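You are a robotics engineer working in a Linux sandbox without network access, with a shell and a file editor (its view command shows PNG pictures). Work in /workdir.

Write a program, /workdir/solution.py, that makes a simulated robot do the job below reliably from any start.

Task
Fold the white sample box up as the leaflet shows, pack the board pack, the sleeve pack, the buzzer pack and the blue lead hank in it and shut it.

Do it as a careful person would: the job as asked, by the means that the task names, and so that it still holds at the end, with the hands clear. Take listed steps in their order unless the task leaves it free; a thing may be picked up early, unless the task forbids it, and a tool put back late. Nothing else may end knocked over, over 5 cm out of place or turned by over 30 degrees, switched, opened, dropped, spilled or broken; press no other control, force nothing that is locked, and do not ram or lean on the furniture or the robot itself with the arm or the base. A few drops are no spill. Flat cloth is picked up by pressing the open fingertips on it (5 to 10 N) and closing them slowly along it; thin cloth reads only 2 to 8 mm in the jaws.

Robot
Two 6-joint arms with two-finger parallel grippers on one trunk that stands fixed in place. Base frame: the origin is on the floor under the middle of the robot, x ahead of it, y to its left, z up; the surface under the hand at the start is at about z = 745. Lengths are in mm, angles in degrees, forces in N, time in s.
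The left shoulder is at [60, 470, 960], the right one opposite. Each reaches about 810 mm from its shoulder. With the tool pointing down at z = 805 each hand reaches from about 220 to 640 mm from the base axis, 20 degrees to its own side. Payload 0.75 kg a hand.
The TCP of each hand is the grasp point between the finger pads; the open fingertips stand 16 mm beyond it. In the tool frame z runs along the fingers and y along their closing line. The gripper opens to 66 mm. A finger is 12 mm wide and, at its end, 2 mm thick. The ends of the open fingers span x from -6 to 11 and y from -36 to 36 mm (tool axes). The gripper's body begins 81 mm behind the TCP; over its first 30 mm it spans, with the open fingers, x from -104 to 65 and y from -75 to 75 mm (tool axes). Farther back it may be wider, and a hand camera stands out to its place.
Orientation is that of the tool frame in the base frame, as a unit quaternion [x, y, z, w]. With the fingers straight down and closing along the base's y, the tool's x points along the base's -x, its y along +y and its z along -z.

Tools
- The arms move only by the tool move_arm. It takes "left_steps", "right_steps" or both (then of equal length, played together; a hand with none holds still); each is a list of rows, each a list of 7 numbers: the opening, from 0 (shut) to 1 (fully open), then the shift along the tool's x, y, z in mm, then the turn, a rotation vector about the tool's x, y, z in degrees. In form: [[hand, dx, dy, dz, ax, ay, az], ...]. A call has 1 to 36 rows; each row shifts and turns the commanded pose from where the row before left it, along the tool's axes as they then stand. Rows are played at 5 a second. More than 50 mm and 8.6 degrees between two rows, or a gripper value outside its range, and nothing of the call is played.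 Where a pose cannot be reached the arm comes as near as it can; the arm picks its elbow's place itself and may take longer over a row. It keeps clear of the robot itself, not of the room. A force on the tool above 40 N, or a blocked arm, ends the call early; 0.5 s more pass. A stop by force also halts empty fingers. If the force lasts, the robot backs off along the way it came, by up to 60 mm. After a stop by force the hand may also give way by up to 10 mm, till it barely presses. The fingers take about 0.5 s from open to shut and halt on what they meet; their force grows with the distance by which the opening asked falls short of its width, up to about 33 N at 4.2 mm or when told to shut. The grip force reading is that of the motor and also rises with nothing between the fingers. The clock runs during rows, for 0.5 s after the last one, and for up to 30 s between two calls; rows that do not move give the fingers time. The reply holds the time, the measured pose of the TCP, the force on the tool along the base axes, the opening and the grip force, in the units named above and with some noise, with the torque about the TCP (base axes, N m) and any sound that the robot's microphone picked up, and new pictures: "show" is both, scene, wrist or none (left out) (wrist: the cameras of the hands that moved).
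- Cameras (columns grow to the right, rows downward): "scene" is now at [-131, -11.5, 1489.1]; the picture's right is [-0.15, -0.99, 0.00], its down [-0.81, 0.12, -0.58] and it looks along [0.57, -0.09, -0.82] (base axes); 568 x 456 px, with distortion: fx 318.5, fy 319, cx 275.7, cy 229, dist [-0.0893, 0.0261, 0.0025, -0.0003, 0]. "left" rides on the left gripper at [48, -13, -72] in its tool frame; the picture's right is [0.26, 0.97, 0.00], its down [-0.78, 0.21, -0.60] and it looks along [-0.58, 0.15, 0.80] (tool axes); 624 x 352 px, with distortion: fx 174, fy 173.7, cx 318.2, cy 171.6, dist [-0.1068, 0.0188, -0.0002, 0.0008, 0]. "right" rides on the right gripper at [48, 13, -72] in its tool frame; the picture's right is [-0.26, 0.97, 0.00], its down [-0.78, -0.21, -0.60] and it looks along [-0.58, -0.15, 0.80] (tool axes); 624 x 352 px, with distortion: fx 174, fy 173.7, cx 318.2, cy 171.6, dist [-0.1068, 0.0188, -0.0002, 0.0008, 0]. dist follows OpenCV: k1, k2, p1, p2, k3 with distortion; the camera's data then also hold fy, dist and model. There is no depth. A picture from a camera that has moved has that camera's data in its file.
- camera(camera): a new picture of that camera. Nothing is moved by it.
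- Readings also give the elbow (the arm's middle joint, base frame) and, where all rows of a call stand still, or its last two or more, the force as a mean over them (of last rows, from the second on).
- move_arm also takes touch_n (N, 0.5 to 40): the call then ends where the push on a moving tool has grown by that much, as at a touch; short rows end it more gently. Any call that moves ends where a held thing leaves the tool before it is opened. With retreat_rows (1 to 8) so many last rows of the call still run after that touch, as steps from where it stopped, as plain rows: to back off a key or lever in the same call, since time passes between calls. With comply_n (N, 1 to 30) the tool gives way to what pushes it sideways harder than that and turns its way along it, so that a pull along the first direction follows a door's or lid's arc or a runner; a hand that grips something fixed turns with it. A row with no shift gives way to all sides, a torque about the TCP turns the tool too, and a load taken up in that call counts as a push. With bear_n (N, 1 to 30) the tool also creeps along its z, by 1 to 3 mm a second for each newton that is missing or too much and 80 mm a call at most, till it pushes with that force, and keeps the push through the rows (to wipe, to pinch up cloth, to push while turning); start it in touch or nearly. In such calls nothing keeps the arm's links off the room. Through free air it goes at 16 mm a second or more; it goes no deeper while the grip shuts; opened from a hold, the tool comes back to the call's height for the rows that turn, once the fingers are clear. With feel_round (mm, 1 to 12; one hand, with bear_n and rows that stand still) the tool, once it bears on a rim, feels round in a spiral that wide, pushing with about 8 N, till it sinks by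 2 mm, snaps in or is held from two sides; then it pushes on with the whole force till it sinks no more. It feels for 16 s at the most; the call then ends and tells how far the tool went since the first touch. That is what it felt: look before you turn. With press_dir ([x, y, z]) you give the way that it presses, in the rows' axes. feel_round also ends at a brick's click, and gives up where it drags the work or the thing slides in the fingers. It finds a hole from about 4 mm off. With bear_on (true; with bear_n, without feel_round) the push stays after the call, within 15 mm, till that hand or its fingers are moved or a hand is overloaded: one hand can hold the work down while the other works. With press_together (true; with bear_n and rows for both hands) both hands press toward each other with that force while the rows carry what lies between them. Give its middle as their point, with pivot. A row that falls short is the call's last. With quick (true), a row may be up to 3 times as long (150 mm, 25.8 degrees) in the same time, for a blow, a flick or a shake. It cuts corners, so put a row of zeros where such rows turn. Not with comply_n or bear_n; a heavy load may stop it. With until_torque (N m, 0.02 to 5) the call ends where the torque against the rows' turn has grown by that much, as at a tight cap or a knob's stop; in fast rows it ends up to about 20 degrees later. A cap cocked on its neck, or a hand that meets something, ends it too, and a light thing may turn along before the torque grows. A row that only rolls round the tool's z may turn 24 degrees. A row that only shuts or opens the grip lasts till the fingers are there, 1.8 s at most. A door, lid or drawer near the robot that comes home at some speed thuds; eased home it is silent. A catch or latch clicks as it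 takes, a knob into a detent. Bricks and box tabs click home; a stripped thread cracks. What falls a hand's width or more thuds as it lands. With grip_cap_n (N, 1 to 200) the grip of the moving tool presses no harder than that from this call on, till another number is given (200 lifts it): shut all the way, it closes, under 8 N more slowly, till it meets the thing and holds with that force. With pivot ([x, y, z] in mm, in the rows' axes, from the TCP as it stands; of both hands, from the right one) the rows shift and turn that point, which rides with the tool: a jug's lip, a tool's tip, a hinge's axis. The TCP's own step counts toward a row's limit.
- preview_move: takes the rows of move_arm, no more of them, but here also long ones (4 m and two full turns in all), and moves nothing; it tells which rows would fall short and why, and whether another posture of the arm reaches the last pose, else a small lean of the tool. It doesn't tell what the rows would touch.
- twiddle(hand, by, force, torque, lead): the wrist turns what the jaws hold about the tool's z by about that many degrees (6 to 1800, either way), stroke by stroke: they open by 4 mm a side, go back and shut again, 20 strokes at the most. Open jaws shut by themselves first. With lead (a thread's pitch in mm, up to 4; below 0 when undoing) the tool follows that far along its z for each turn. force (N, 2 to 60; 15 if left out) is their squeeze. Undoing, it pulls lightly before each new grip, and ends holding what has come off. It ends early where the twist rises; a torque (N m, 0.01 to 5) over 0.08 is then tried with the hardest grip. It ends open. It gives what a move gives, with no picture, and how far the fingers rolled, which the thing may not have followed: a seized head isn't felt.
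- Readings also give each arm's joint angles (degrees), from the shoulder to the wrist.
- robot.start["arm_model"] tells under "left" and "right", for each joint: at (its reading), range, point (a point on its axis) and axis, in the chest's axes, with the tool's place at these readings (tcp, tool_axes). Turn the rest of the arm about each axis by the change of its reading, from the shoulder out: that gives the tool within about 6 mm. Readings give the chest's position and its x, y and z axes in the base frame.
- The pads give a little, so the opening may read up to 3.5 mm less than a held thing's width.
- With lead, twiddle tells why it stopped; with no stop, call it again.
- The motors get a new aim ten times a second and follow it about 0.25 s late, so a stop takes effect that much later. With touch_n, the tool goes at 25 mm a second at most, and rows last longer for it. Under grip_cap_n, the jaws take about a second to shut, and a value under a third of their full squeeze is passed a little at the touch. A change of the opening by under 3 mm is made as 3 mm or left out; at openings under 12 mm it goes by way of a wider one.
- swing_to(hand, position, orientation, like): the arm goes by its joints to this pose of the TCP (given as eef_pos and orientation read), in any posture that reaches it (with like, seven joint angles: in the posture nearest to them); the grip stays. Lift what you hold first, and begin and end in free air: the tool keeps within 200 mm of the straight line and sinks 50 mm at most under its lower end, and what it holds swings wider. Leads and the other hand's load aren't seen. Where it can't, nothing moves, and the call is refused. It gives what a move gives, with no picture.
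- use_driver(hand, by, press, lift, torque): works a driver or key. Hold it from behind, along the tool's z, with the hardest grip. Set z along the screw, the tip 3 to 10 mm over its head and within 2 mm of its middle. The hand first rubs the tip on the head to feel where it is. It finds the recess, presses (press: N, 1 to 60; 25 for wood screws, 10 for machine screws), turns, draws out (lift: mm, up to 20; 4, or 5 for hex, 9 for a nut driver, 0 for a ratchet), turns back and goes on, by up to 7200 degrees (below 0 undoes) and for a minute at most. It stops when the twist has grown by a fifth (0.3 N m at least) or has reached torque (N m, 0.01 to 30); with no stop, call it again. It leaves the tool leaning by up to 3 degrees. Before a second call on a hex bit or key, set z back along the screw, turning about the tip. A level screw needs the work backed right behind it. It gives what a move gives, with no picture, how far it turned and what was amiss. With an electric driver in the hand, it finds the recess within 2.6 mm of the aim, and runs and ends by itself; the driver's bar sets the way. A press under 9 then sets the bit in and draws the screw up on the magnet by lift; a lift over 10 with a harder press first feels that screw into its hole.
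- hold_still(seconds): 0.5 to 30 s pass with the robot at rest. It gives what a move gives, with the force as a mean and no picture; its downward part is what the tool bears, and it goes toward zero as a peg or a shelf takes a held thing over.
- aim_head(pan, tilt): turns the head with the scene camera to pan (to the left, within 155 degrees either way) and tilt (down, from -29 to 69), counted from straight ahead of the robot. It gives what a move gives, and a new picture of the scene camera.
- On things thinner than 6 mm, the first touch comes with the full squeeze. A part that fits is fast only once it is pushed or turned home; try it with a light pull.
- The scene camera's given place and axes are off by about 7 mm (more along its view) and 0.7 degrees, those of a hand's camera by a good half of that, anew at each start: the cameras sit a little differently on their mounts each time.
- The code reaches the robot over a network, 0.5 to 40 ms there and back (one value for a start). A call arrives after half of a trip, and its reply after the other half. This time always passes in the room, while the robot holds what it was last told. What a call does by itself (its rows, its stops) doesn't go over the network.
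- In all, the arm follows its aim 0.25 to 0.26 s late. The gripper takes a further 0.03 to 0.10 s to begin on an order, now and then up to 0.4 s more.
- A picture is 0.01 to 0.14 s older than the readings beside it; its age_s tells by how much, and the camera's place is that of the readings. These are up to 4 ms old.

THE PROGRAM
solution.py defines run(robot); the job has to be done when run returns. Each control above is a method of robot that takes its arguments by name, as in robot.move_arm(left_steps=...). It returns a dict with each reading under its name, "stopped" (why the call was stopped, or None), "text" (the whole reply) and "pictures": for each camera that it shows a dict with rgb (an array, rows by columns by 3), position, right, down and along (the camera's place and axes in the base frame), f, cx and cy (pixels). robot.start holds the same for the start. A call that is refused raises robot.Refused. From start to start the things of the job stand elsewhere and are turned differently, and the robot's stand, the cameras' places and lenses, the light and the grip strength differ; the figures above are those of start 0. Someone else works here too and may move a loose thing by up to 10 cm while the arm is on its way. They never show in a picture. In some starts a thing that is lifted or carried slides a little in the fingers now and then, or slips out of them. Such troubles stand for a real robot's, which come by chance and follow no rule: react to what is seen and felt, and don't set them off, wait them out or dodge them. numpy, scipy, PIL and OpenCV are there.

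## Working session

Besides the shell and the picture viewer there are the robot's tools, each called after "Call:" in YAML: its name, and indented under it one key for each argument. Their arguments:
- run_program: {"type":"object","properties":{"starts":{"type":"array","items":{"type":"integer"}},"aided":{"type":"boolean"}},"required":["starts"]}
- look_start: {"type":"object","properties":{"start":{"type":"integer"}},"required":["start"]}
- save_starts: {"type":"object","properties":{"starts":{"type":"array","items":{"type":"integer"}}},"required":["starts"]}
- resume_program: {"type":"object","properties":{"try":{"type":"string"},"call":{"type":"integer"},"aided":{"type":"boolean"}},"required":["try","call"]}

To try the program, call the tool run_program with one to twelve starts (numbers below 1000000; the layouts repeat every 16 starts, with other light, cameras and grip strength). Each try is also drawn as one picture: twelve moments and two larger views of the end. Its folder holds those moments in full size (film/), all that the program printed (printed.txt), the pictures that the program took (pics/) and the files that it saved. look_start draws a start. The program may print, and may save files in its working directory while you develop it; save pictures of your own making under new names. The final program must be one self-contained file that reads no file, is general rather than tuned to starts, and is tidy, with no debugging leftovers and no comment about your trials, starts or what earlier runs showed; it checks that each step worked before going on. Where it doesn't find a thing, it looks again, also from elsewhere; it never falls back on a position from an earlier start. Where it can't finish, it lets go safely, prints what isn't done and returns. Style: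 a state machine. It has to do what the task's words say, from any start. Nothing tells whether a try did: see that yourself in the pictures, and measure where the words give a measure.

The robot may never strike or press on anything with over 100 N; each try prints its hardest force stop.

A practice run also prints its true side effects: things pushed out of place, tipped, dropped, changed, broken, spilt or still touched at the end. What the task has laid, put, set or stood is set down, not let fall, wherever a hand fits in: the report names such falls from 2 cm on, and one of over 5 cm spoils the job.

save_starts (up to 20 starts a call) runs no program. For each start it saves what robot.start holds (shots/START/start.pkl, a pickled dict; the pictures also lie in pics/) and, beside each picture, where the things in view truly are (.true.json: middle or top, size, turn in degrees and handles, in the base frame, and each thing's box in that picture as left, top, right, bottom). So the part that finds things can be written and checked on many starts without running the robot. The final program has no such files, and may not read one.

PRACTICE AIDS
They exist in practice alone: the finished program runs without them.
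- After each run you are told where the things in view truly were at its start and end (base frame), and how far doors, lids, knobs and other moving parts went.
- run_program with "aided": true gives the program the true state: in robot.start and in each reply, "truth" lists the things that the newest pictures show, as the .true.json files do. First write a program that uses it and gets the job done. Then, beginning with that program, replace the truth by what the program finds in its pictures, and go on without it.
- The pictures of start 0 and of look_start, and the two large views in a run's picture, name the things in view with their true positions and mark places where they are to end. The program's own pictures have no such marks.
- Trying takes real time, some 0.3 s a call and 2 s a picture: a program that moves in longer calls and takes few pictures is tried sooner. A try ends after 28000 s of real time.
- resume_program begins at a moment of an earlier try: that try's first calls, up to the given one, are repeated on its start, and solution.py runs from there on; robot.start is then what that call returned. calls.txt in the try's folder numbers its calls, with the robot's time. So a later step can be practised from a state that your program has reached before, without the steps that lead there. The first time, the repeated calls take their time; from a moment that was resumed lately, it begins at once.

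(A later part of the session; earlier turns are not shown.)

```bash
cd /workdir && cat dev/jumps.py; for r in 053 054 055 058 059; do python3 dev/jumps.py $r; done 2>&1 | tail -40; cat dev/lg.sh; cat dev/ed.py
```

```text
import sys; sys.path.insert(0,'/workdir/dev')
from h import *
for d in sorted(sum((glob.glob(f'/workdir/runs/{r}*') for r in sys.argv[1:]),[])):
    if not os.path.exists(d+'/views.pkl'): continue
    last={}; out=[]
    for r in records(d+'/views.pkl'):
        for k in ['box']+[p.name for p in PACKS]:
            if k not in r['truth']: continue
            t=r['truth'][k]; c=V(*t['centre'][:2])
            if k in last and norm(c-last[k][0])>18 and (k!='box' or r['site'].split(':')[0] in('calibrate','calibrate_arm','clear','find_again','seek','survey','stow','find_inside','inspect','fold_ear')) and not (k!='box' and t['centre'][2]>756.5):
                out.append(f"{k[:3]} {last[k][1]}>{r['n']} {r['site'].split(':')[0]} {c-last[k][0]}".replace('. ',' ').replace('.]',']'))
            last[k]=c,r['n']
    print(os.path.basename(d),' | '.join(out))
054_start0 buz 31>40 pick [-126 -182] | sle 40>49 pick [ -13 -196] | boa 49>53 pick [-57 -73] | boa 53>62 clear [ -17 -222]
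054_start1 sle 31>40 pick [  39 -141] | blu 40>49 pick [  37 -135] | boa 49>58 pick [-118 -141] | buz 58>62 pick [ -84 -111] | buz 62>71 clear [-85 -88]
054_start3 blu 31>40 pick [ -94 -195] | boa 40>44 pick [-76 -89] | boa 44>53 clear [ -38 -131]
054_start4 boa 37>43 pick [  5 -58] | boa 47>56 pick [  30 -201] | buz 56>65 pick [ -37 -251] | sle 65>74 clear [-122  -82]
054_start5 buz 31>40 clear [ -89 -165]
054_start6 sle 31>40 pick [   8 -261] | buz 40>49 pick [ -25 -257] | blu 49>53 pick [-84 -97] | blu 53>62 clear [  3 -73]
054_start7 buz 31>40 clear [-114 -149]
054_start8 buz 31>40 pick [ -33 -228] | boa 58>67 clear [-235 -281]
055_start10 sle 31>40 find_again [ -68 -184] | blu 40>49 find_again [ -56 -190] | boa 49>53 find_again [-73 -80] | boa 53>62 find_again [-173  -38] | buz 62>66 find_again [ -86 -108] | buz 66>75 clear [-45 -83]
055_start11 boa 31>40 find_again [  65 -184] | blu 40>49 find_again [-78 -96] | buz 49>53 find_again [-49 -68] | buz 53>62 clear [  12 -219]
055_start12 
055_start13 blu 31>40 find_again [ -81 -193] | buz 40>44 find_again [-82 -88] | buz 44>53 find_again [  13 -108] | sle 53>57 find_again [-50 -96] | sle 57>66 clear [ 156 -167]
055_start14 boa 31>40 find_again [  -1 -248] | buz 40>49 clear [ -30 -291]
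055_start15 sle 31>40 find_again [  66 -139] | buz 40>49 find_again [-123  -81] | blu 49>58 clear [-146 -233]
055_start19 blu 31>40 find_again [ -81 -192] | boa 40>44 find_again [-80 -95] | boa 44>53 clear [ -18 -215]
055_start2 blu 31>40 find_again [  60 -128] | sle 40>49 find_again [ 196 -172] | boa 49>53 find_again [-84 -99] | sle 49>53 find_again [-12 -22] | boa 53>62 clear [-184 -130]
055_start20 boa 31>40 find_again [  31 -258] | buz 40>46 find_again [-85  33] | buz 50>59 find_again [  43 -306] | sle 59>68 clear [-133 -107]
055_start21 buz 31>40 clear [ -90 -153]
055_start22 sle 35>44 find_again [   5 -264] | buz 44>53 find_again [ -27 -255] | blu 53>57 find_again [-83 -97] | blu 57>66 clear [ -4 -69]
055_start9 blu 31>40 clear [ -90 -166]
058_start16 buz 31>37 find_again [ 60 -32] | buz 41>50 find_again [-188 -148] | sle 50>59 find_again [ -16 -194] | boa 59>63 find_again [-55 -71] | boa 63>72 clear [ -21 -225]
058_start17 sle 31>40 find_again [  40 -136] | blu 40>49 find_again [  39 -130] | boa 49>58 find_again [-119 -137] | buz 58>62 find_again [ -81 -109] | buz 62>71 clear [-86 -83]
058_start18 blu 31>40 find_again [  42 -151] | sle 40>49 find_again [  28 -287] | boa 49>53 find_again [ -88 -100] | boa 53>62 clear [-25 -54]
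058_start23 buz 31>40 clear [-121 -135]
058_start24 buz 31>40 find_again [ -33 -230] | boa 40>49 clear [ -91 -204]
058_start25 blu 31>37 find_again [ 88 -41] | blu 41>50 clear [-177 -123]
058_start26 sle 31>40 find_again [ -66 -182] | blu 40>49 find_again [ -56 -187] | boa 49>53 find_again [-71 -78] | boa 53>62 find_again [-171  -36] | buz 62>66 find_again [ -83 -108] | buz 66>75 clear [-44 -78]
058_start28 sle 31>40 find_again [   9 -206] | blu 40>49 clear [  62 -321]
058_start35 blu 31>40 find_again [ -97 -196] | boa 40>44 find_again [-75 -89] | boa 44>53 clear [ -36 -209]
058_start36 boa 31>37 find_again [-35 -92] | boa 41>50 find_again [  69 -165] | buz 50>59 find_again [ -56 -309] | sle 59>68 clear [-134 -111]
058_start37 buz 31>40 clear [ -90 -161]
058_start38 sle 31>40 find_again [   7 -260] | buz 40>49 find_again [ -24 -256] | blu 49>53 find_again [-83 -99] | blu 53>62 clear [ -2 -64]
059_start18 blu 31>40 find_again [  42 -151] | sle 40>49 find_again [  29 -286] | boa 49>53 find_again [ -87 -101] | boa 53>62 clear [-25 -51]
059_start25 blu 31>40 clear [ -92 -166]
059_start27 boa 31>40 find_again [  65 -184] | blu 40>46 find_again [60  8] | blu 50>59 find_again [-136  -99] | buz 59>63 find_again [-47 -70] | buz 63>72 clear [-158 -292]
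059_start28 sle 31>40 find_again [   9 -207] | blu 40>49 clear [  64 -320] | boa 312>323 step [ -46 -282] | buz 354>358 find_again [-62 -57]
059_start29 blu 31>40 find_again [ -78 -208] | buz 40>44 find_again [-78 -85] | buz 44>53 find_again [  -3 -134] | sle 53>57 find_again [-53 -95] | sle 57>66 clear [ 160 -171]
059_start30 boa 31>40 find_again [  -2 -247] | buz 40>49 clear [ -30 -291] | boa 300>306 step [ 4 20] | buz 348>354 find_again [-61  25]
059_start31 sle 31>40 find_again [  64 -142] | buz 40>49 find_again [-124  -82] | blu 49>58 clear [-144 -232]
059_start39 buz 31>40 clear [-109 -151]
#!/bin/bash
# lg.sh RUN from to [width]
awk -v a=$2 -v b=$3 '{ if (match($0,/^\[[0-9]+\]/)) n=substr($0,2,RLENGTH-2)+0; if (n>=a && n<=b) print }' $(ls -d /workdir/runs/$1* | tail -1)/log.txt | grep -v "peek\|park:\|let_go\|^==" | tr -s ' ' | cut -c1-${4:-140}
def sub(p,*pairs):
    s=open(p).read()
    for a,b in pairs:
        assert s.count(a)==1,(s.count(a),a)
        s=s.replace(a,b)
    open(p,'w').write(s)
def between(p,a,b,new):
    s=open(p).read(); i=s.index(a); j=s.index(b,i) if b else len(s); open(p,'w').write(s[:i]+new+s[j:])
A,B,C,D,E,Z=('/workdir/src/'+n for n in ('a_base.py','b_model.py','c_motion.py','d_bench.py','e_job.py','z_run.py'))
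```

```bash
cd /workdir && cat runs/059_start29/printed.txt; dev/lg.sh 059_start29 270 312 170; cat runs/059_start28/printed.txt
```

```text
plan roll.roll.2.70 wings.fold_wing.4.50 fill.hover.2.60d shut.shut.7.50
TROUBLE in roll call 194: FAULT roll.2 [1463, 813]
TROUBLE in wings call 254: FAULT fold_wing.4 [1566, 1552, 813]
TROUBLE in flap call 300: the left arm does not reach [399. 138. 983.] [1584, 1312, 813, 736]
TROUBLE in fill call 342: FAULT hover.2 [1642, 1612, 1057, 813]
TROUBLE in fill call 355: the right arm does not reach [458. -19. 845.] [1636, 1625, 816, 771, 736]
TROUBLE in fill call 368: the right arm does not reach [458. -19. 845.] [1636, 1625, 816, 771, 736]
TROUBLE in fill call 381: the right arm does not reach [458. -19. 845.] [1636, 1625, 816, 771, 736]
TROUBLE in fill call 394: the right arm does not reach [458. -19. 845.] [1636, 1625, 816, 771, 736]
TROUBLE in fill call 407: the right arm does not reach [458. -19. 845.] [1636, 1625, 816, 771, 736]
ended at fill t 891 calls 418 real 554
[270] carry:934 r [ -0.3 -76.2 20.5] lag [-0.9 0.3 1. ] o 8.4 F 22 fw=90 top=78 in=102 bw=43 lid=26 flap=-1 rw?=33
[271] fold_wing:1545 SEE scene (213, 9) [364.2 32.8 17.8] err [-4.6 4.4 -0.1] fw=90/90 top=79/78 in=101/102 bw=44/43 lid=25/26 rbe=87/88 rw=35/33 lbe=86/86
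[272] fold_wing:1547 l [121.7 129.3 214.5] lag [-0.3 -0.5 1. ] o 65.9 F 6 fw=90 top=78 in=102 bw=43 lid?=26 flap=-1 rw=33
[273] tipped:1327 r [ 0.2 -78.1 20.4] lag [-0.2 0.4 1.5] o 8.4 F 21 fw=90 top=78 in=102 bw?=43 lid=26 flap=-1 rw=33
[274] fold_wing:1549 l [106.1 125.6 167.3] lag [ 1.3 -0.3 0.2] o 65.9 F 6 fw=90 top=78 in=102 bw?=43 lid=26 flap=-1 rw=33
[275] fold_wing:1551 l [105.4 125.5 164.4] lag [ 1.9 -0.3 3.2] o 1.9 F 7 fw=90 top=78 in=102 bw?=43 lid=27 flap=-1 rw=35
[276] fold_wing:1552 l [ 56. 132.4 166.7] lag [-2.1 -2.7 -0.4] o 2.4 F 16 fw=90 top=78 in=102 bw=43 lid=23 flap=-14 rw=147
[278] fold_wing:1554 l [ 81.8 112. 172.6] lag [ 0.2 0.5 -1.4] o 1.9 F 17 fw=90 top=78 in=103 bw?=43 lid=27 rw=88
[279] release:1312 l [ 80.9 108.1 227.5] lag [ 1.1 0.6 -1.4] o 30.0 F 9 fw=90 top=78 in=103 bw?=43 lid=27 rw=88
[280] tipped:1333 r [ 0.6 -75.2 21.3] lag [-0.6 -0.5 0.2] o 8.4 F 21 fw=90 top=78 in=103 bw?=43 lid=27 rw=88
[281] fold_wing:1556 SEE scene (192, 4) [361.2 34.1 17.3] err [-7.3 2. -0.1] fw=90/90 top=79/78 in=101/103 bw=42/43 lid=27/27 rbe=87/88 rw=97/88 lbe=86/86
[282] carry:934 r [ -0.9 -83.6 21.2] lag [-0.5 -1.7 0.3] o 8.4 F 22 fw=90 top=78 in=102 bw?=43 lid=27 rw=88
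[283] fold_wing:1545 SEE scene (163, 6) [387.5 32.4 -3.6] err [-6.7 3.7 0.6] fw=90/90 top=79/78 in=101/102 bw=42/43 lid=28/27 rbe=87/88 rfe=88/90 rw=88/88 lbe=86/86 lfe=8
[284] fold_wing:1547 l [-130.7 156.8 205.3] lag [ 0.6 0.4 -1.8] o 65.9 F 7 fw=90 top=78 in=102 bw=43 lid?=27 rw?=88
[285] tipped:1327 r [ 1.4 -77.2 21.3] lag [-1.4 -0.1 0.6] o 8.4 F 21 fw=90 top=78 in=102 bw?=43 lid=27 rw?=88
[286] fold_wing:1549 l [-113.6 144.2 159.6] lag [ 0.6 0.2 -1.3] o 65.9 F 7 fw=90 top=78 in=102 bw?=43 lid=27 rw?=88
[287] fold_wing:1551 l [-111.9 145. 157.7] lag [-1.1 -0.6 0.6] o 1.9 F 3 fw=90 top=78 in=103 bw?=43 lid=28 lw=1 rw?=88
[288] fold_wing:1552 l [-56.2 131.5 163.7] lag [ 2.3 0.6 -1.9] o 3.2 F 3 fw=90 top=77 in=103 bw?=43 lid=19 flap=-13 lw=144 rw=88
[290] fold_wing:1554 l [-81.6 115.6 167.2] lag [-0.4 -0.6 -0.5] o 1.9 F 16 fw=90 top=77 in=103 bw?=43 lid=27 flap=-3 lw=89 rw?=88
[291] release:1312 l [-81.6 110.2 221.8] lag [-0.4 0.9 -0.2] o 30.0 F 9 fw=90 top=77 in=103 bw?=43 lid=27 flap=-3 lw=86 rw?=88
[292] fold_wing:1556 SEE scene (137, 3) [392.6 32.8 -4. ] err [ 1.6 3.5 -1. ] fw=90/90 top=79/77 in=101/103 bw=45/43 lid=30/27 rbe=87/88 rfe=88/90 rw=88/88 lbe=86/86 lfe=
[294] carry:934 r [ -7.3 -80.5 22.9] lag [-1.9 -0.5 -1. ] o 8.4 F 22 fw=90 top=77 in=103 bw?=43 lid=27 flap=-2 lw=86 rw?=88
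[295] flap:1573 SEE scene (119, 4) [389.5 31.6 -5.3] err [ 2.3 2.9 -1. ] fw=90/90 top=79/77 in=101/103 bw=45/43 lid=30/27 flap=-1/-2 rbe=87/88 rfe=88/90 rw=88/88 lbe=86/8
[296] flap:1577 l [ -0.6 173.7 246.3] lag [0.6 0.4 1.1] o 65.9 F 10 fw=90 top=77 in=103 bw?=43 lid=27 flap=-2 lw?=86 rw=88
[297] flap:1578 l [ -0.1 161.8 199.9] lag [ 0.1 -1.6 -0.5] o 65.9 F 7 fw=90 top=77 in=103 bw?=43 lid=27 flap=-2 lw=86 rw=88
[298] flap:1580 l [ -0.5 161.1 197.5] lag [ 0.5 -0.9 1.8] o 1.9 F 5 fw=90 top=77 in=103 bw?=43 lid=27 flap=1 lw=86 rw=88
[299] flap:1582 l [ -0.2 213.7 131.3] lag [ 0.2 -0.2 -1.6] o 1.9 F 20 fw=90 top=76 in=104 bw=12 lid=38 flap=105 lw=86 rw=88
[300] flap:1582 l [ 1.4 140.8 196.4] lag [-1.4 1.2 -0.9] o 1.9 F 3 fw=90 top=76 in=104 bw?=12 lid=36 flap=52 lw=86 rw=88
TROUBLE in flap call 300: the left arm does not reach [399. 138. 983.] [1584, 1312, 813, 736]
[309] step:1731 SEE scene ('FAIL', [(120, 6), (118, 5), (128, 76), (128, 78)]) [389.5 31.6 -5.3] err [ 0.5 5.9 -0.3] fw=90/90 top=79/76 in=101/103 bw=45/31 lid=30/29 flap
[310] step:1731 SEE scene ('FAIL', [(128, 76), (128, 78), (135, 81), (138, 81)]) [389.5 31.6 -5.3] err [ 0.5 5.9 -0.3] fw=90/90 top=79/76 in=101/103 bw=45/31 lid=30/29 fl
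[311] step:1731 SEE scene (209, 54) [383.1 29.7 -5.1] err [-6. 4.1 -0.1] fw=90/90 top=79/76 in=101/103 bw=32/31 lid=27/29 flap=-1/52 rbe=87/88 rfe=88/90 rw=88/88 lbe=86/8
plan ears.fold_ear.2.60 back.back.5.50 fill.set_down.1.50 shut.shut.6.80
TROUBLE in sides call 80: a move ended early: stopped in row 4 (left hand): the force on the tool passed its limit at 40 N (the readings are from after the stop); the commanded pose is now the measured one [1260, 1247, 1162, 813, 807]
TROUBLE in ears call 134: FAULT fold_ear.2 [1411, 1396, 813]
TROUBLE in back call 232: the left arm does not reach [ 391.   72. 1019.] [1514, 1331, 1312, 813, 736]
TROUBLE in fill call 309: FAULT set_down.1 [1642, 1615, 1064, 813]
TROUBLE in shut call 388: FAULT shut.6 [1678, 813]
ended at finished t 1011 calls 420 real 618
```

```bash
cd /workdir && cat runs/059_start31/printed.txt; dev/lg.sh 059_start31 165 260 150 | grep -v "hold_side\|carry"; cat runs/059_start27/printed.txt
```

```text
plan roll.roll.3.60 flap.flap.4.50 fill.hover.4.97d shut.shut.8.70
TROUBLE in roll call 181: FAULT roll.3 [1464, 813]
TROUBLE in roll call 195: the box is not seen [1449, 1281, 909, 895]
TROUBLE in roll call 218: a move ended early: stopped in row 3 (right hand): the force on the tool passed its limit at 46 N (the readings are from after the stop); the commanded pose is now the measured one [1470, 813, 807]
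TROUBLE in roll call 244: the box is not seen [1471, 1483, 1419, 895]
TROUBLE in roll call 265: a move ended early: stopped in row 6 (right hand): the held thing left the tool; the commanded pose is now the measured one [1469, 813, 807]
TROUBLE in roll call 291: the box is not seen [1471, 1483, 1419, 895]
ended at roll t 685 calls 302 real 438
[168] front:1429 r [ -9.6 -215.6 60.2] lag [-0.4 0.6 -0.2] o 0.0 F 4 
[169] front:1429 SEE right (157, 16) [377.4 127.7 1.3] err [ 1.3 -5.3 -0.2] 
[170] front:1431 r [ -9.8 -201.7 14.4] lag [-0.2 -0.3 -0.4] o 0.0 F 12 
[171] front:1432 l [-84.2 31.1 56.8] lag [-1. 1. -0.7] o 2.0 F 13 
[172] front:1433 r [ -10.2 -182.5 9.6] lag [0.2 0.5 0.4] o 0.0 F 13 
[173] front:1434 r [ 0.3 -155.4 28.3] lag [-5.3 5.4 1.7] o 0.0 F 18 fw=19 top=13 in=11
[173] front:1434 l [-84.7 35.1 26.1] lag [-0.5 -2.9 -0.1] o 2.0 F 19 fw=19 top=13 in=11
[174] front:1438 r [ 10.1 -214.6 93.4] lag [-0.1 -0.4 1.6] o 0.0 F 14 fw=33 top=1 in=1
[175] front:1440 SEE right (163, 2) [378.3 128.5 1.5] err [ 0.5 -4.5 -0.6] fw=36/33 top=-0/1 in=-0/1
[178] roll:1451 r [ 9.5 -205.8 91.5] lag [0.5 0.8 3.5] o 0.0 F 14 fw=32 top=1 in=1
[179] roll:1451 SEE right (182, 1) [377.9 25.5 -0.3] err [-1.2 -4.5 -0.3] fw=36/32 top=-1/1 in=-1/1
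[180] roll:1463 r [ 11.5 -86.6 79.3] lag [-1.5 2. 0.5] o 0.0 F 14 fw=82 top=4 in=3
[181] roll:1464 r [ 10.5 -44. 78. ] lag [-0.5 -3.1 -4.1] o 20.2 F 15 fw=90 top=40 in=13
TROUBLE in roll call 181: FAULT roll.3 [1464, 813]
[191] step:1731 SEE scene (262, 52) [378.2 93.4 1. ] err [ 1.4 -4.4 -0.5] fw=48/50 top=46/23 in=52/1
TROUBLE in roll call 195: the box is not seen [1449, 1281, 909, 895]
[205] step:1731 SEE scene (315, 2) [378.6 95.1 1.1] err [ 1.8 -2.7 -0.5] fw=50/50 top=12/23 in=12/1 lbe=87/86
[213] roll:1451 r [ 8.7 -204.4 94.1] lag [ 1.3 -0.6 0.9] o 0.0 F 12 fw=49 top=23 in=1
[214] roll:1451 SEE right (111, 2) [377.6 24.9 0.3] err [ 0.3 -2. -0.2] fw=50/49 top=12/23 in=11/1 rfe=87/89 lfe=87/87
[215] roll:1463 r [ 10.1 -85.3 78.7] lag [-0.1 0.7 1.1] o 0.0 F 13 fw=79 top=24 in=1
[216] roll:1464 r [ 7.9 -38.2 58.5] lag [ 2.1 -1.8 -2. ] o 50.5 F 18 fw=79 top=84 in=12
[217] roll:1469 r [ 7.9 -47.3 50.9] lag [ 2.1 -0.1 -21.2] o 41.9 F 31 fw=80 top=93 in=12
[218] roll:1470 r [ 12.5 -69.3 53.2] lag [0. 0. 0.] o 22.1 F 3 fw=90 top=90 in=5
TROUBLE in roll call 218: a move ended early: stopped in row 3 (right hand): the force on the tool passed its limit at 46 N (the readings are from aft
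[228] step:1731 SEE scene (323, 4) [377.5 70.7 2.4] err [ 0.3 -4.3 -0.8] fw=51/51 top=81/49 in=104/2 rfe=87/91 lfe=87/90
[236] roll:1451 r [ 8.5 -202.9 97. ] lag [ 1.5 -2.1 -2. ] o 0.0 F 9 fw=51 top=49 in=2
[237] roll:1451 SEE right (112, 22) [378.4 24.6 0.3] err [ 0.3 -2.2 -0.4] fw=50/51 top=82/49 in=104/2 rfe=87/89 lfe=87/87
[238] roll:1467 r [ 10.7 -84.8 37.7] lag [-0.7 1.8 2.3] o 65.9 F 17 fw=84 top=50 in=2
[239] roll:1469 r [ 12. -63. 26.5] lag [-2. 15.7 3.2] o 49.0 F 18 fw=57 top=97 in=11
[240] roll:1470 r [ 15.4 -80.4 28.3] lag [-5.4 4.6 -2.3] o 48.3 F 22 fw=57 top=93 in=10
[241] slide_home:1477 r [ 15.1 -80. 28.7] lag [-5.1 4.2 -2.7] o 48.2 F 21 fw=58 top=92 in=10
[242] slide_home:1482 r [ 6.3 -76.7 81.4] lag [ 3.7 0.9 13.6] o 46.8 F 16 fw=62 top=74 in=7 bw=13
[243] slide_home:1483 SEE right ('FAIL', [(7, 97), (7, 143), (6, 131), (3, 119)]) [378.4 24.6 0.3] err [-2.8 7.4 -0.1] fw=50/62 top=82/74 in=104/7 bw=
[244] slide_home:1483 SEE scene ('FAIL', [(76, 49), (75, 127), (82, 87), (94, 41)]) [378.4 24.6 0.3] err [-3.4 7.4 -0.1] fw=50/62 top=82/74 in=104/7 b
TROUBLE in roll call 244: the box is not seen [1471, 1483, 1419, 895]
[254] step:1731 SEE scene (345, 4) [381.1 18.3 -1.1] err [ 0.4 -2.7 -0.8] fw=47/51 top=83/53 in=105/0 rfe=87/89 lfe=87/86
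plan roll.roll.4.60 back.back.6.50 fill.hover.3.75d shut.shut.9.70
TROUBLE in roll call 202: FAULT roll.4 [1469, 813]
TROUBLE in roll call 229: the box is not seen [1471, 1483, 1419, 895]
TROUBLE in lock call 259: the box is not seen [1491, 909, 895]
TROUBLE in roll call 283: a move ended early: stopped in row 5 (right hand): the held thing left the tool; the commanded pose is now the measured one [1469, 813, 807]
TROUBLE in roll call 309: the inner wall does not stay down [1471, 1484]
ended at roll t 755 calls 340 real 500
```

```bash
cd /workdir && for r in 059_start18 059_start25 059_start30 059_start39 059_start28; do echo $r; grep -E "^\[[0-9]+\] (roll|slide_home|lock):|HEARD" runs/$r/log.txt | tr -s ' ' | cut -c1-150; done; echo; dev/lg.sh 059_start27 196 310 150 | grep -v "hold_side\|carry"
```

```text
059_start18
[194] roll:1451 r [ 10.2 -204.7 92.8] lag [-0.2 -0.3 2.2] o 0.0 F 15 fw=35 top=1 in=1
[195] roll:1451 SEE right (190, 4) [375.7 24.9 -0.5] err [-2.9 -3. -0.9] fw=38/35 top=-2/1 in=-1/1
[196] roll:1463 r [ 11.3 -86.3 77.2] lag [-1.3 1.7 2.6] o 0.0 F 16 fw=83 top=4 in=3
[197] roll:1464 r [ 6.5 -38.1 61. ] lag [ 3.5 -0.7 0.6] o 50.7 F 19 fw=87 top=74 in=12
[215] roll:1451 r [ 9.3 -205.3 92.2] lag [0.7 0.3 2.8] o 0.0 F 11 fw=50 top=41 in=2
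[216] roll:1451 SEE right (130, 19) [377.5 21.9 -0.1] err [-1.4 -2.3 -0.6] fw=50/50 top=81/41 in=104/2
[217] roll:1467 r [ 11.6 -85.1 40.6] lag [-1.6 2.1 -0.6] o 65.3 F 19 fw=90 top=74 in=8
[218] roll:1469 r [ 9.1 -60.5 22.7] lag [ 0.9 13.1 7. ] o 40.8 F 7 fw=88 top=85 in=72
[219] roll:1470 r [ 11.2 -79.2 25.5] lag [-1.2 3.4 0.5] o 8.8 F 25 fw=90 top=70 in=110
[220] slide_home:1477 r [ 11. -79.5 25.5] lag [-1. 3.7 0.5] o 8.5 F 21 fw=90 top=70 in=110
[221] slide_home:1480 r [ 10.9 -79.7 25.4] lag [-0.9 3.9 0.6] o 8.8 F 25 fw=90 top=70 in=110
[222] slide_home:1481 r [ 10.3 -80.6 21.2] lag [-0.3 4.8 -1.2] o 8.8 F 15 fw=90 top=78 in=103
[223] slide_home:1480 r [ 10.3 -80.7 21.2] lag [-0.3 4.9 -1.2] o 8.8 F 15 fw=90 top=78 in=103
 HEARD 224 click, click
[224] slide_home:1481 r [ 10.5 -80.5 18.2] lag [-0.5 4.7 -4.2] o 8.8 F 23 fw=90 top=80 in=100
[225] slide_home:1482 r [ 10.1 -79.7 91.2] lag [-0.1 3.9 3.8] o 24.8 F 9 fw=90 top=79 in=100
[226] slide_home:1483 SEE right (103, 2) [374.6 20.2 -1.6] err [-1.6 1.2 -0.2] fw=86/90 top=79/79 in=101/100
059_start25
[194] roll:1451 r [ 11. -203.3 93.7] lag [-1. -1.7 1.3] o 0.0 F 13 fw=32 top=1 in=1
[195] roll:1451 SEE right (173, 4) [378.2 23.9 -0.3] err [-2.4 -2.2 0.8] fw=35/32 top=-0/1 in=0/1
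[196] roll:1463 r [ 12.8 -87.7 79.6] lag [-2.8 3.1 0.2] o 0.0 F 15 fw=81 top=4 in=3
[197] roll:1464 r [ 9. -42.2 56. ] lag [1. 2.2 0.5] o 49.9 F 16 fw=76 top=89 in=12
[198] roll:1469 r [ 9.5 -48.8 35.9] lag [ 0.5 1.4 -6.2] o 41.1 F 13 fw=84 top=46 in=89
[199] roll:1470 r [ 13.4 -78.2 21.6] lag [-3.4 2.4 4.4] o 8.2 F 27 fw=90 top=69 in=111
[200] slide_home:1477 r [ 13. -78.6 21.9] lag [-3. 2.8 4.1] o 8.2 F 25 fw=90 top=69 in=111
[201] slide_home:1480 r [ 12.2 -79.1 22.5] lag [-2.2 3.3 3.5] o 8.7 F 10 fw=90 top=69 in=111
[202] slide_home:1481 r [ 11.6 -79. 20.5] lag [-1.6 3.2 -0.5] o 8.8 F 15 fw=90 top=74 in=106
[203] slide_home:1480 r [ 11.6 -79. 20.4] lag [-1.6 3.2 -0.4] o 8.8 F 14 fw=90 top=75 in=105
[204] slide_home:1481 r [ 11.9 -78.9 16.8] lag [-1.9 3.1 -2.8] o 8.8 F 17 fw=90 top=77 in=103
[205] slide_home:1480 r [ 11.9 -78.9 16.7] lag [-1.9 3.1 -2.7] o 8.7 F 22 fw=90 top=78 in=103
 HEARD 206 click, click
[206] slide_home:1481 r [ 12.2 -78.7 13.9] lag [-2.2 2.9 -5.9] o 8.7 F 23 fw=90 top=80 in=101
[207] slide_home:1482 r [ 13.7 -77.3 93.8] lag [-3.7 1.5 1.2] o 25.5 F 8 fw=90 top=79 in=100
[208] slide_home:1483 SEE right (95, 1) [378.8 21.9 -2. ] err [0.6 1.9 0.8] fw=88/90 top=79/79 in=101/100
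059_start30
[201] roll:1451 r [ 5.9 -204.9 94.6] lag [ 4.1 -0.1 0.4] o 0.0 F 13 fw=40 top=1 in=1 lw=1
[202] roll:1451 SEE right (191, 1) [380.2 20.5 0.6] err [ 2.1 -2.5 -0.1] fw=41/40 top=1/1 in=1/1
[203] roll:1463 r [ 10.7 -87.2 77.3] lag [-0.7 2.6 2.5] o 0.0 F 16 fw=84 top=3 in=2 lw?=1
[204] roll:1464 r [ 6.4 -40. 53.8] lag [ 3.6 -0. 2.7] o 50.8 F 19 fw=80 top=89 in=12 lw?=1
[205] roll:1469 r [ 7.7 -54.7 23.8] lag [2.3 7.4 5.9] o 40.6 F 10 fw=88 top=78 in=74 lw?=1
[206] roll:1470 r [ 9.9 -77.4 22.2] lag [0.1 1.6 3.8] o 8.1 F 26 fw=90 top=69 in=111 lw?=1
[207] slide_home:1477 r [ 9.6 -77.7 22.4] lag [0.4 1.9 3.6] o 8.1 F 21 fw=90 top=69 in=111 lw?=1
[208] slide_home:1480 r [ 9.4 -77.9 22.6] lag [0.6 2.1 3.4] o 8.7 F 13 fw=90 top=69 in=111 lw?=1
[209] slide_home:1481 r [ 10. -77.8 19.7] lag [0. 2. 0.3] o 9.0 F 17 fw=90 top=78 in=102 lw?=1
[210] slide_home:1480 r [ 10. -77.8 19.7] lag [0. 2. 0.3] o 8.7 F 15 fw=90 top=78 in=102 lw?=1
 HEARD 211 click, click
[211] slide_home:1481 r [ 10.5 -77.4 17.6] lag [-0.5 1.6 -3.6] o 8.7 F 22 fw=90 top=80 in=101 lw?=1
[212] slide_home:1482 r [ 10.9 -76. 93.8] lag [-0.9 0.2 1.2] o 25.4 F 9 fw=90 top=79 in=100 lw?=1
[213] slide_home:1483 SEE right (103, 12) [381.5 20.7 0.2] err [ 1.9 -0.5 -0.2] fw=89/90 top=77/79 in=100/100
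059_start39
[223] roll:1451 r [ 9.8 -205.6 93.2] lag [0.2 0.6 1.8] o 0.0 F 15 fw=33 top=1 in=1
[224] roll:1451 SEE right (170, 1) [378.8 23.8 -0.2] err [-3.4 2.6 0.7] fw=36/33 top=-1/1 in=-1/1
[225] roll:1463 r [ 10.5 -87.3 78.7] lag [-0.5 2.7 1.1] o 0.0 F 15 fw=83 top=4 in=3
[226] roll:1464 r [ 8.6 -39.3 56. ] lag [ 1.4 -0.7 0.5] o 49.9 F 19 fw=78 top=89 in=12
[227] roll:1469 r [ 9.8 -53. 29.4] lag [0.2 5.6 0.3] o 40.0 F 10 fw=86 top=63 in=84
[228] roll:1470 r [ 11.4 -79.4 20.6] lag [-1.4 3.6 5.4] o 8.2 F 24 fw=90 top=70 in=110
[229] slide_home:1477 r [ 11.4 -79.5 21. ] lag [-1.4 3.7 5. ] o 8.2 F 20 fw=90 top=70 in=110
[230] slide_home:1480 r [ 11.5 -79.6 21.5] lag [-1.5 3.8 4.5] o 8.7 F 24 fw=90 top=70 in=110
[231] slide_home:1481 r [ 12.1 -79.1 19.2] lag [-2.1 3.3 0.8] o 8.7 F 14 fw=90 top=76 in=104
[232] slide_home:1480 r [ 12.1 -79.1 19. ] lag [-2.1 3.3 1. ] o 8.8 F 17 fw=90 top=76 in=104
[233] slide_home:1481 r [ 12.2 -79.4 16. ] lag [-2.2 3.6 -2. ] o 8.8 F 18 fw=90 top=78 in=102
[234] slide_home:1480 r [ 12.3 -79.4 15.9] lag [-2.3 3.6 -1.9] o 8.6 F 19 fw=90 top=79 in=102
 HEARD 235 click, click
[235] slide_home:1481 r [ 12.6 -79.5 12.7] lag [-2.6 3.7 -4.7] o 8.6 F 22 fw=90 top=80 in=100
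[236] slide_home:1482 r [ 11.1 -76.2 94. ] lag [-1.1 0.4 1. ] o 25.4 F 9 fw=90 top=79 in=100
[237] slide_home:1483 SEE right (97, 1) [377.1 22.5 -0.9] err [-3.7 5.3 0.7] fw=87/90 top=79/79 in=101/100 lfe=85/90
059_start28
[203] roll:1451 r [ 9.9 -206.5 95.6] lag [ 0.1 1.5 -0.6] o 0.0 F 16 fw=33 top=1 in=1
[204] roll:1451 SEE right (182, 0) [376.7 24.4 -0.3] err [-7.7 -3.2 0.1] fw=37/33 top=-2/1 in=-1/1
[205] roll:1463 r [ 10. -88.3 78.1] lag [-0. 3.7 1.7] o 0.0 F 17 fw=82 top=4 in=3
[206] roll:1464 r [ 8.7 -42.4 55.9] lag [1.3 2.4 0.6] o 49.9 F 20 fw=78 top=88 in=12
[207] roll:1469 r [ 7.5 -49.8 35.2] lag [ 2.5 2.4 -5.5] o 40.9 F 18 fw=84 top=48 in=88
[208] roll:1470 r [ 10.7 -77.7 19.7] lag [-0.7 1.9 6.3] o 8.1 F 23 fw=90 top=69 in=111
[209] slide_home:1477 r [ 10.6 -78. 20.1] lag [-0.6 2.2 5.9] o 8.1 F 21 fw=90 top=69 in=111
[210] slide_home:1480 r [ 10. -78.5 20.7] lag [-0. 2.7 5.3] o 8.7 F 28 fw=90 top=69 in=111
[211] slide_home:1481 r [ 9.5 -78.5 19.2] lag [0.5 2.7 0.8] o 8.7 F 11 fw=90 top=70 in=110
[212] slide_home:1480 r [ 9.6 -78.5 19.2] lag [0.4 2.7 0.8] o 8.7 F 12 fw=90 top=70 in=110
[213] slide_home:1481 r [ 9.7 -78.2 17.3] lag [ 0.3 2.4 -3.3] o 8.7 F 19 fw=90 top=78 in=103
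[214] slide_home:1480 r [ 9.9 -78.2 17.1] lag [ 0.1 2.4 -3.1] o 8.7 F 23 fw=90 top=79 in=102
 HEARD 215 click, click
[215] slide_home:1481 r [ 10. -77.9 15.2] lag [-0. 2.1 -7.2] o 8.7 F 28 fw=90 top=80 in=101
[216] slide_home:1482 r [ 11.4 -76.2 92.8] lag [-1.4 0.4 2.2] o 25.5 F 8 fw=90 top=79 in=100
[217] slide_home:1483 SEE right (81, 0) [378.6 23.6 -1.1] err [-4.6 0.8 0.5] fw=87/90 top=79/79 in=101/100

[198] roll:1451 r [ 11.6 -203.8 94.2] lag [-1.6 -1.2 0.8] o 0.0 F 15 fw=35 top=1 in=1
[199] roll:1451 SEE right (174, 2) [376.2 24.7 -0.2] err [-0.2 4.9 0.7] fw=38/35 top=-1/1 in=-1/1
[200] roll:1463 r [ 10.8 -86.4 77.8] lag [-0.8 1.9 2. ] o 0.0 F 14 fw=84 top=4 in=3
[201] roll:1464 r [ 8.3 -40.9 53.7] lag [1.7 0.9 2.8] o 50.4 F 17 fw=80 top=90 in=11
[202] roll:1469 r [ 8.2 -42.5 44.6] lag [ 1.8 0.4 -2.2] o 47.9 F 16 fw=80 top=81 in=35
TROUBLE in roll call 202: FAULT roll.4 [1469, 813]
[212] step:1731 SEE scene (299, 12) [383.1 59.7 1.7] err [1.2 5.3 0.9] fw=44/45 top=46/47 in=52/15
[221] roll:1451 r [ 8.2 -203.4 94.1] lag [ 1.8 -1.6 0.9] o 0.0 F 12 fw=45 top=47 in=15
[222] roll:1451 SEE right (160, 22) [375.7 24.8 0.2] err [1.5 5.4 1. ] fw=39/45 top=54/47 in=56/15 rbe=89/87 lbe=87/86 lfe=87/86
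[223] roll:1467 r [ 9.8 -85.7 37.1] lag [0.2 2.7 2.9] o 65.9 F 18 fw=78 top=47 in=15 bw=1
[224] roll:1469 r [ 13.3 -66. 21.3] lag [-3.3 18.7 8.4] o 45.2 F 9 fw=52 top=50 in=71 lw=1
[225] roll:1470 r [ 13.8 -83.3 24.9] lag [-3.8 7.5 1.1] o 44.3 F 23 fw=56 top=34 in=81 lw=1
[226] slide_home:1477 r [ 13.6 -83.3 25.1] lag [-3.6 7.5 0.9] o 44.3 F 20 fw=56 top=33 in=81 lw=1
[227] slide_home:1482 r [ 7.4 -79.4 78.6] lag [ 2.6 3.6 16.4] o 43.7 F 18 fw=59 top=15 in=82 bw=14 lw=3
[228] slide_home:1483 SEE right ('FAIL', [(3, 96), (2, 138), (7, 114), (6, 78)]) [375.7 24.8 0.2] err [-2.1 15.6 1.2] fw=39/59 top=54/15 in=56/82 bw=0
[229] slide_home:1483 SEE scene ('FAIL', [(83, 35), (86, 121), (86, 96), (84, 39)]) [375.7 24.8 0.2] err [-2.5 16. 1. ] fw=39/60 top=54/14 in=56/81 bw
TROUBLE in roll call 229: the box is not seen [1471, 1483, 1419, 895]
[239] step:1731 SEE scene (293, 13) [380.1 20.4 -0.8] err [2.4 6.4 1. ] fw=40/45 top=53/32 in=56/46 rbe=88/87 rfe=87/89 lbe=87/86 lfe=87/86
[247] roll:1451 r [ 8.1 -204. 95.6] lag [ 1.9 -1. -0.6] o 0.0 F 11 fw=45 top=32 in=46 bw=1 lid?=-1 lw=1
[248] roll:1451 SEE right (147, 22) [374.8 25.2 -0.2] err [2.2 8.1 1. ] fw=42/45 top=57/32 in=59/46 rfe=87/88 lfe=87/86
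[249] roll:1467 r [ 9.6 -86.1 36. ] lag [0.4 3.1 4. ] o 65.9 F 18 fw=79 top=41 in=46 bw=1 lid?=-1 lw?=1
[250] roll:1469 r [ 8.9 -53.7 30.1] lag [ 1.1 6.3 -0.3] o 44.6 F 13 fw=73 top=14 in=107 bw=1 lid?=-1 lw?=1
[251] roll:1470 r [ 8.5 -73.7 29.2] lag [ 1.5 -2.1 -3.2] o 44.3 F 23 fw=73 top=12 in=109 bw=1 lid?=-1 lw?=1
[252] slide_home:1477 r [ 8.4 -73.9 29.3] lag [ 1.6 -1.9 -3.3] o 44.3 F 21 fw=73 top=12 in=109 bw=1 lid?=-1 lw?=1
[253] slide_home:1482 r [ 7.6 -77.4 82.6] lag [ 2.4 1.6 12.4] o 44.1 F 16 fw=58 top=9 in=111 bw=16 lid?=-1 lw?=1
[254] slide_home:1483 SEE right ('FAIL', [(13, 86), (13, 123), (6, 123), (11, 65)]) [374.8 25.2 -0.2] err [ 1.6 17.6 0.7] fw=42/58 top=57/9 in=59/111 
[255] slide_home:1483 SEE scene (91, 16) [395.8 14.3 5.2] err [22. 7.1 6. ] fw=90/58 top=79/9 in=101/111 bw=0/16 rfe=87/88 lfe=87/89
[257] lock:1491 r [-32.4 -73.7 86.3] lag [-7.6 -2.1 -6.3] o 44.1 F 30 fw=56 top=10 in=111 bw=15 lid?=-1 lw=3
[258] lock:1491 SEE right ('FAIL', [(22, 59), (9, 144), (4, 99), (5, 95)]) [395.8 14.3 5.2] err [31.8 14.7 8.1] fw=90/56 top=79/10 in=101/111 bw=0/15 
[259] lock:1491 SEE scene ('FAIL', [(96, 35), (95, 111), (101, 88), (110, 37)]) [395.8 14.3 5.2] err [31.8 14.7 8.1] fw=90/56 top=79/10 in=101/111 bw=
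TROUBLE in lock call 259: the box is not seen [1491, 909, 895]
[269] step:1731 SEE scene (291, 5) [376.3 15.7 -0.7] err [3.3 6.7 0.7] fw=40/45 top=42/25 in=51/66 rbe=88/87 rfe=87/88 lfe=87/86
[276] lock:1491 r [-42.9 -75.5 78.1] lag [ 2.9 -0.3 1.9] o 35.9 F 16 fw=45 top=25 in=66 bw=2 lid?=-1 lw?=1
[277] lock:1491 SEE right (84, 23) [379.3 14.1 -0.8] err [5.3 6.1 1.3] fw=41/45 top=42/25 in=52/66 lfe=87/86
[280] roll:1451 r [ 9.1 -204.6 95. ] lag [ 0.9 -0.4 0. ] o 0.0 F 15 fw=45 top=25 in=66 bw=2 lid?=-1 lw=1
[281] roll:1451 SEE right (142, 2) [374.5 27.3 -0.4] err [2.6 8.3 1. ] fw=40/45 top=43/25 in=53/66 rfe=88/88 lfe=87/87
[282] roll:1467 r [ 9.8 -86. 36.7] lag [0.2 3. 3.3] o 65.9 F 18 fw=79 top=25 in=66 bw=2 lid?=-1 lw?=1
[283] roll:1469 r [ 9.9 -56.7 33.3] lag [0. 0. 0.] o 45.2 F 5 fw=65 top=19 in=97 bw=2 lid?=-1 lw?=1
TROUBLE in roll call 283: a move ended early: stopped in row 5 (right hand): the held thing left the tool; the commanded pose is now the measured one 
[293] step:1731 SEE scene (276, 5) [377.4 33.3 0.6] err [2.4 7.3 0.6] fw=40/46 top=42/26 in=53/66 rfe=88/88 lfe=87/86
[301] roll:1451 r [ 9.4 -204.7 95.1] lag [ 0.6 -0.3 -0.1] o 0.0 F 12 fw=45 top=26 in=66 bw=2 lid?=-1 lw=1
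[302] roll:1451 SEE right (142, 3) [375.2 27. -0. ] err [2. 9.6 0.8] fw=40/45 top=42/26 in=52/66 rfe=88/88 lfe=87/87
[303] roll:1467 r [ 11.2 -86.5 36.3] lag [-1.2 3.5 3.7] o 65.9 F 18 fw=84 top=26 in=66 bw=2 lid?=-1 lw?=1
[304] roll:1469 r [ 11.5 -56.9 30. ] lag [-1.5 9.6 -0.3] o 44.8 F 22 fw=72 top=14 in=107 bw=2 lid?=-1 lw?=1
[305] roll:1470 r [ 11.8 -77.1 30.1] lag [-1.8 1.3 -4.1] o 44.6 F 22 fw=71 top=13 in=107 bw=2 lid?=-1 lw?=1
[306] slide_home:1477 r [ 11.8 -77.3 30.1] lag [-1.8 1.5 -4.1] o 44.6 F 19 fw=71 top=13 in=107 bw=2 lid?=-1 lw?=1
[307] slide_home:1482 r [ 9.4 -80.5 79.1] lag [ 0.6 4.7 15.9] o 44.5 F 18 fw=60 top=11 in=108 bw=15 lid?=-1 lw?=1
[308] slide_home:1483 SEE right ('FAIL', [(9, 85), (12, 123), (10, 105), (8, 69)]) [375.2 27. -0. ] err [-1. 19.2 0.7] fw=40/60 top=42/11 in=52/108 bw
[309] slide_home:1483 SEE scene (103, 16) [397.4 17.4 3.5] err [20.4 10.4 4.2] fw=60/60 top=48/10 in=52/108 bw=0/16 rfe=88/88 lfe=87/89
TROUBLE in roll call 309: the inner wall does not stay down [1471, 1484]
```

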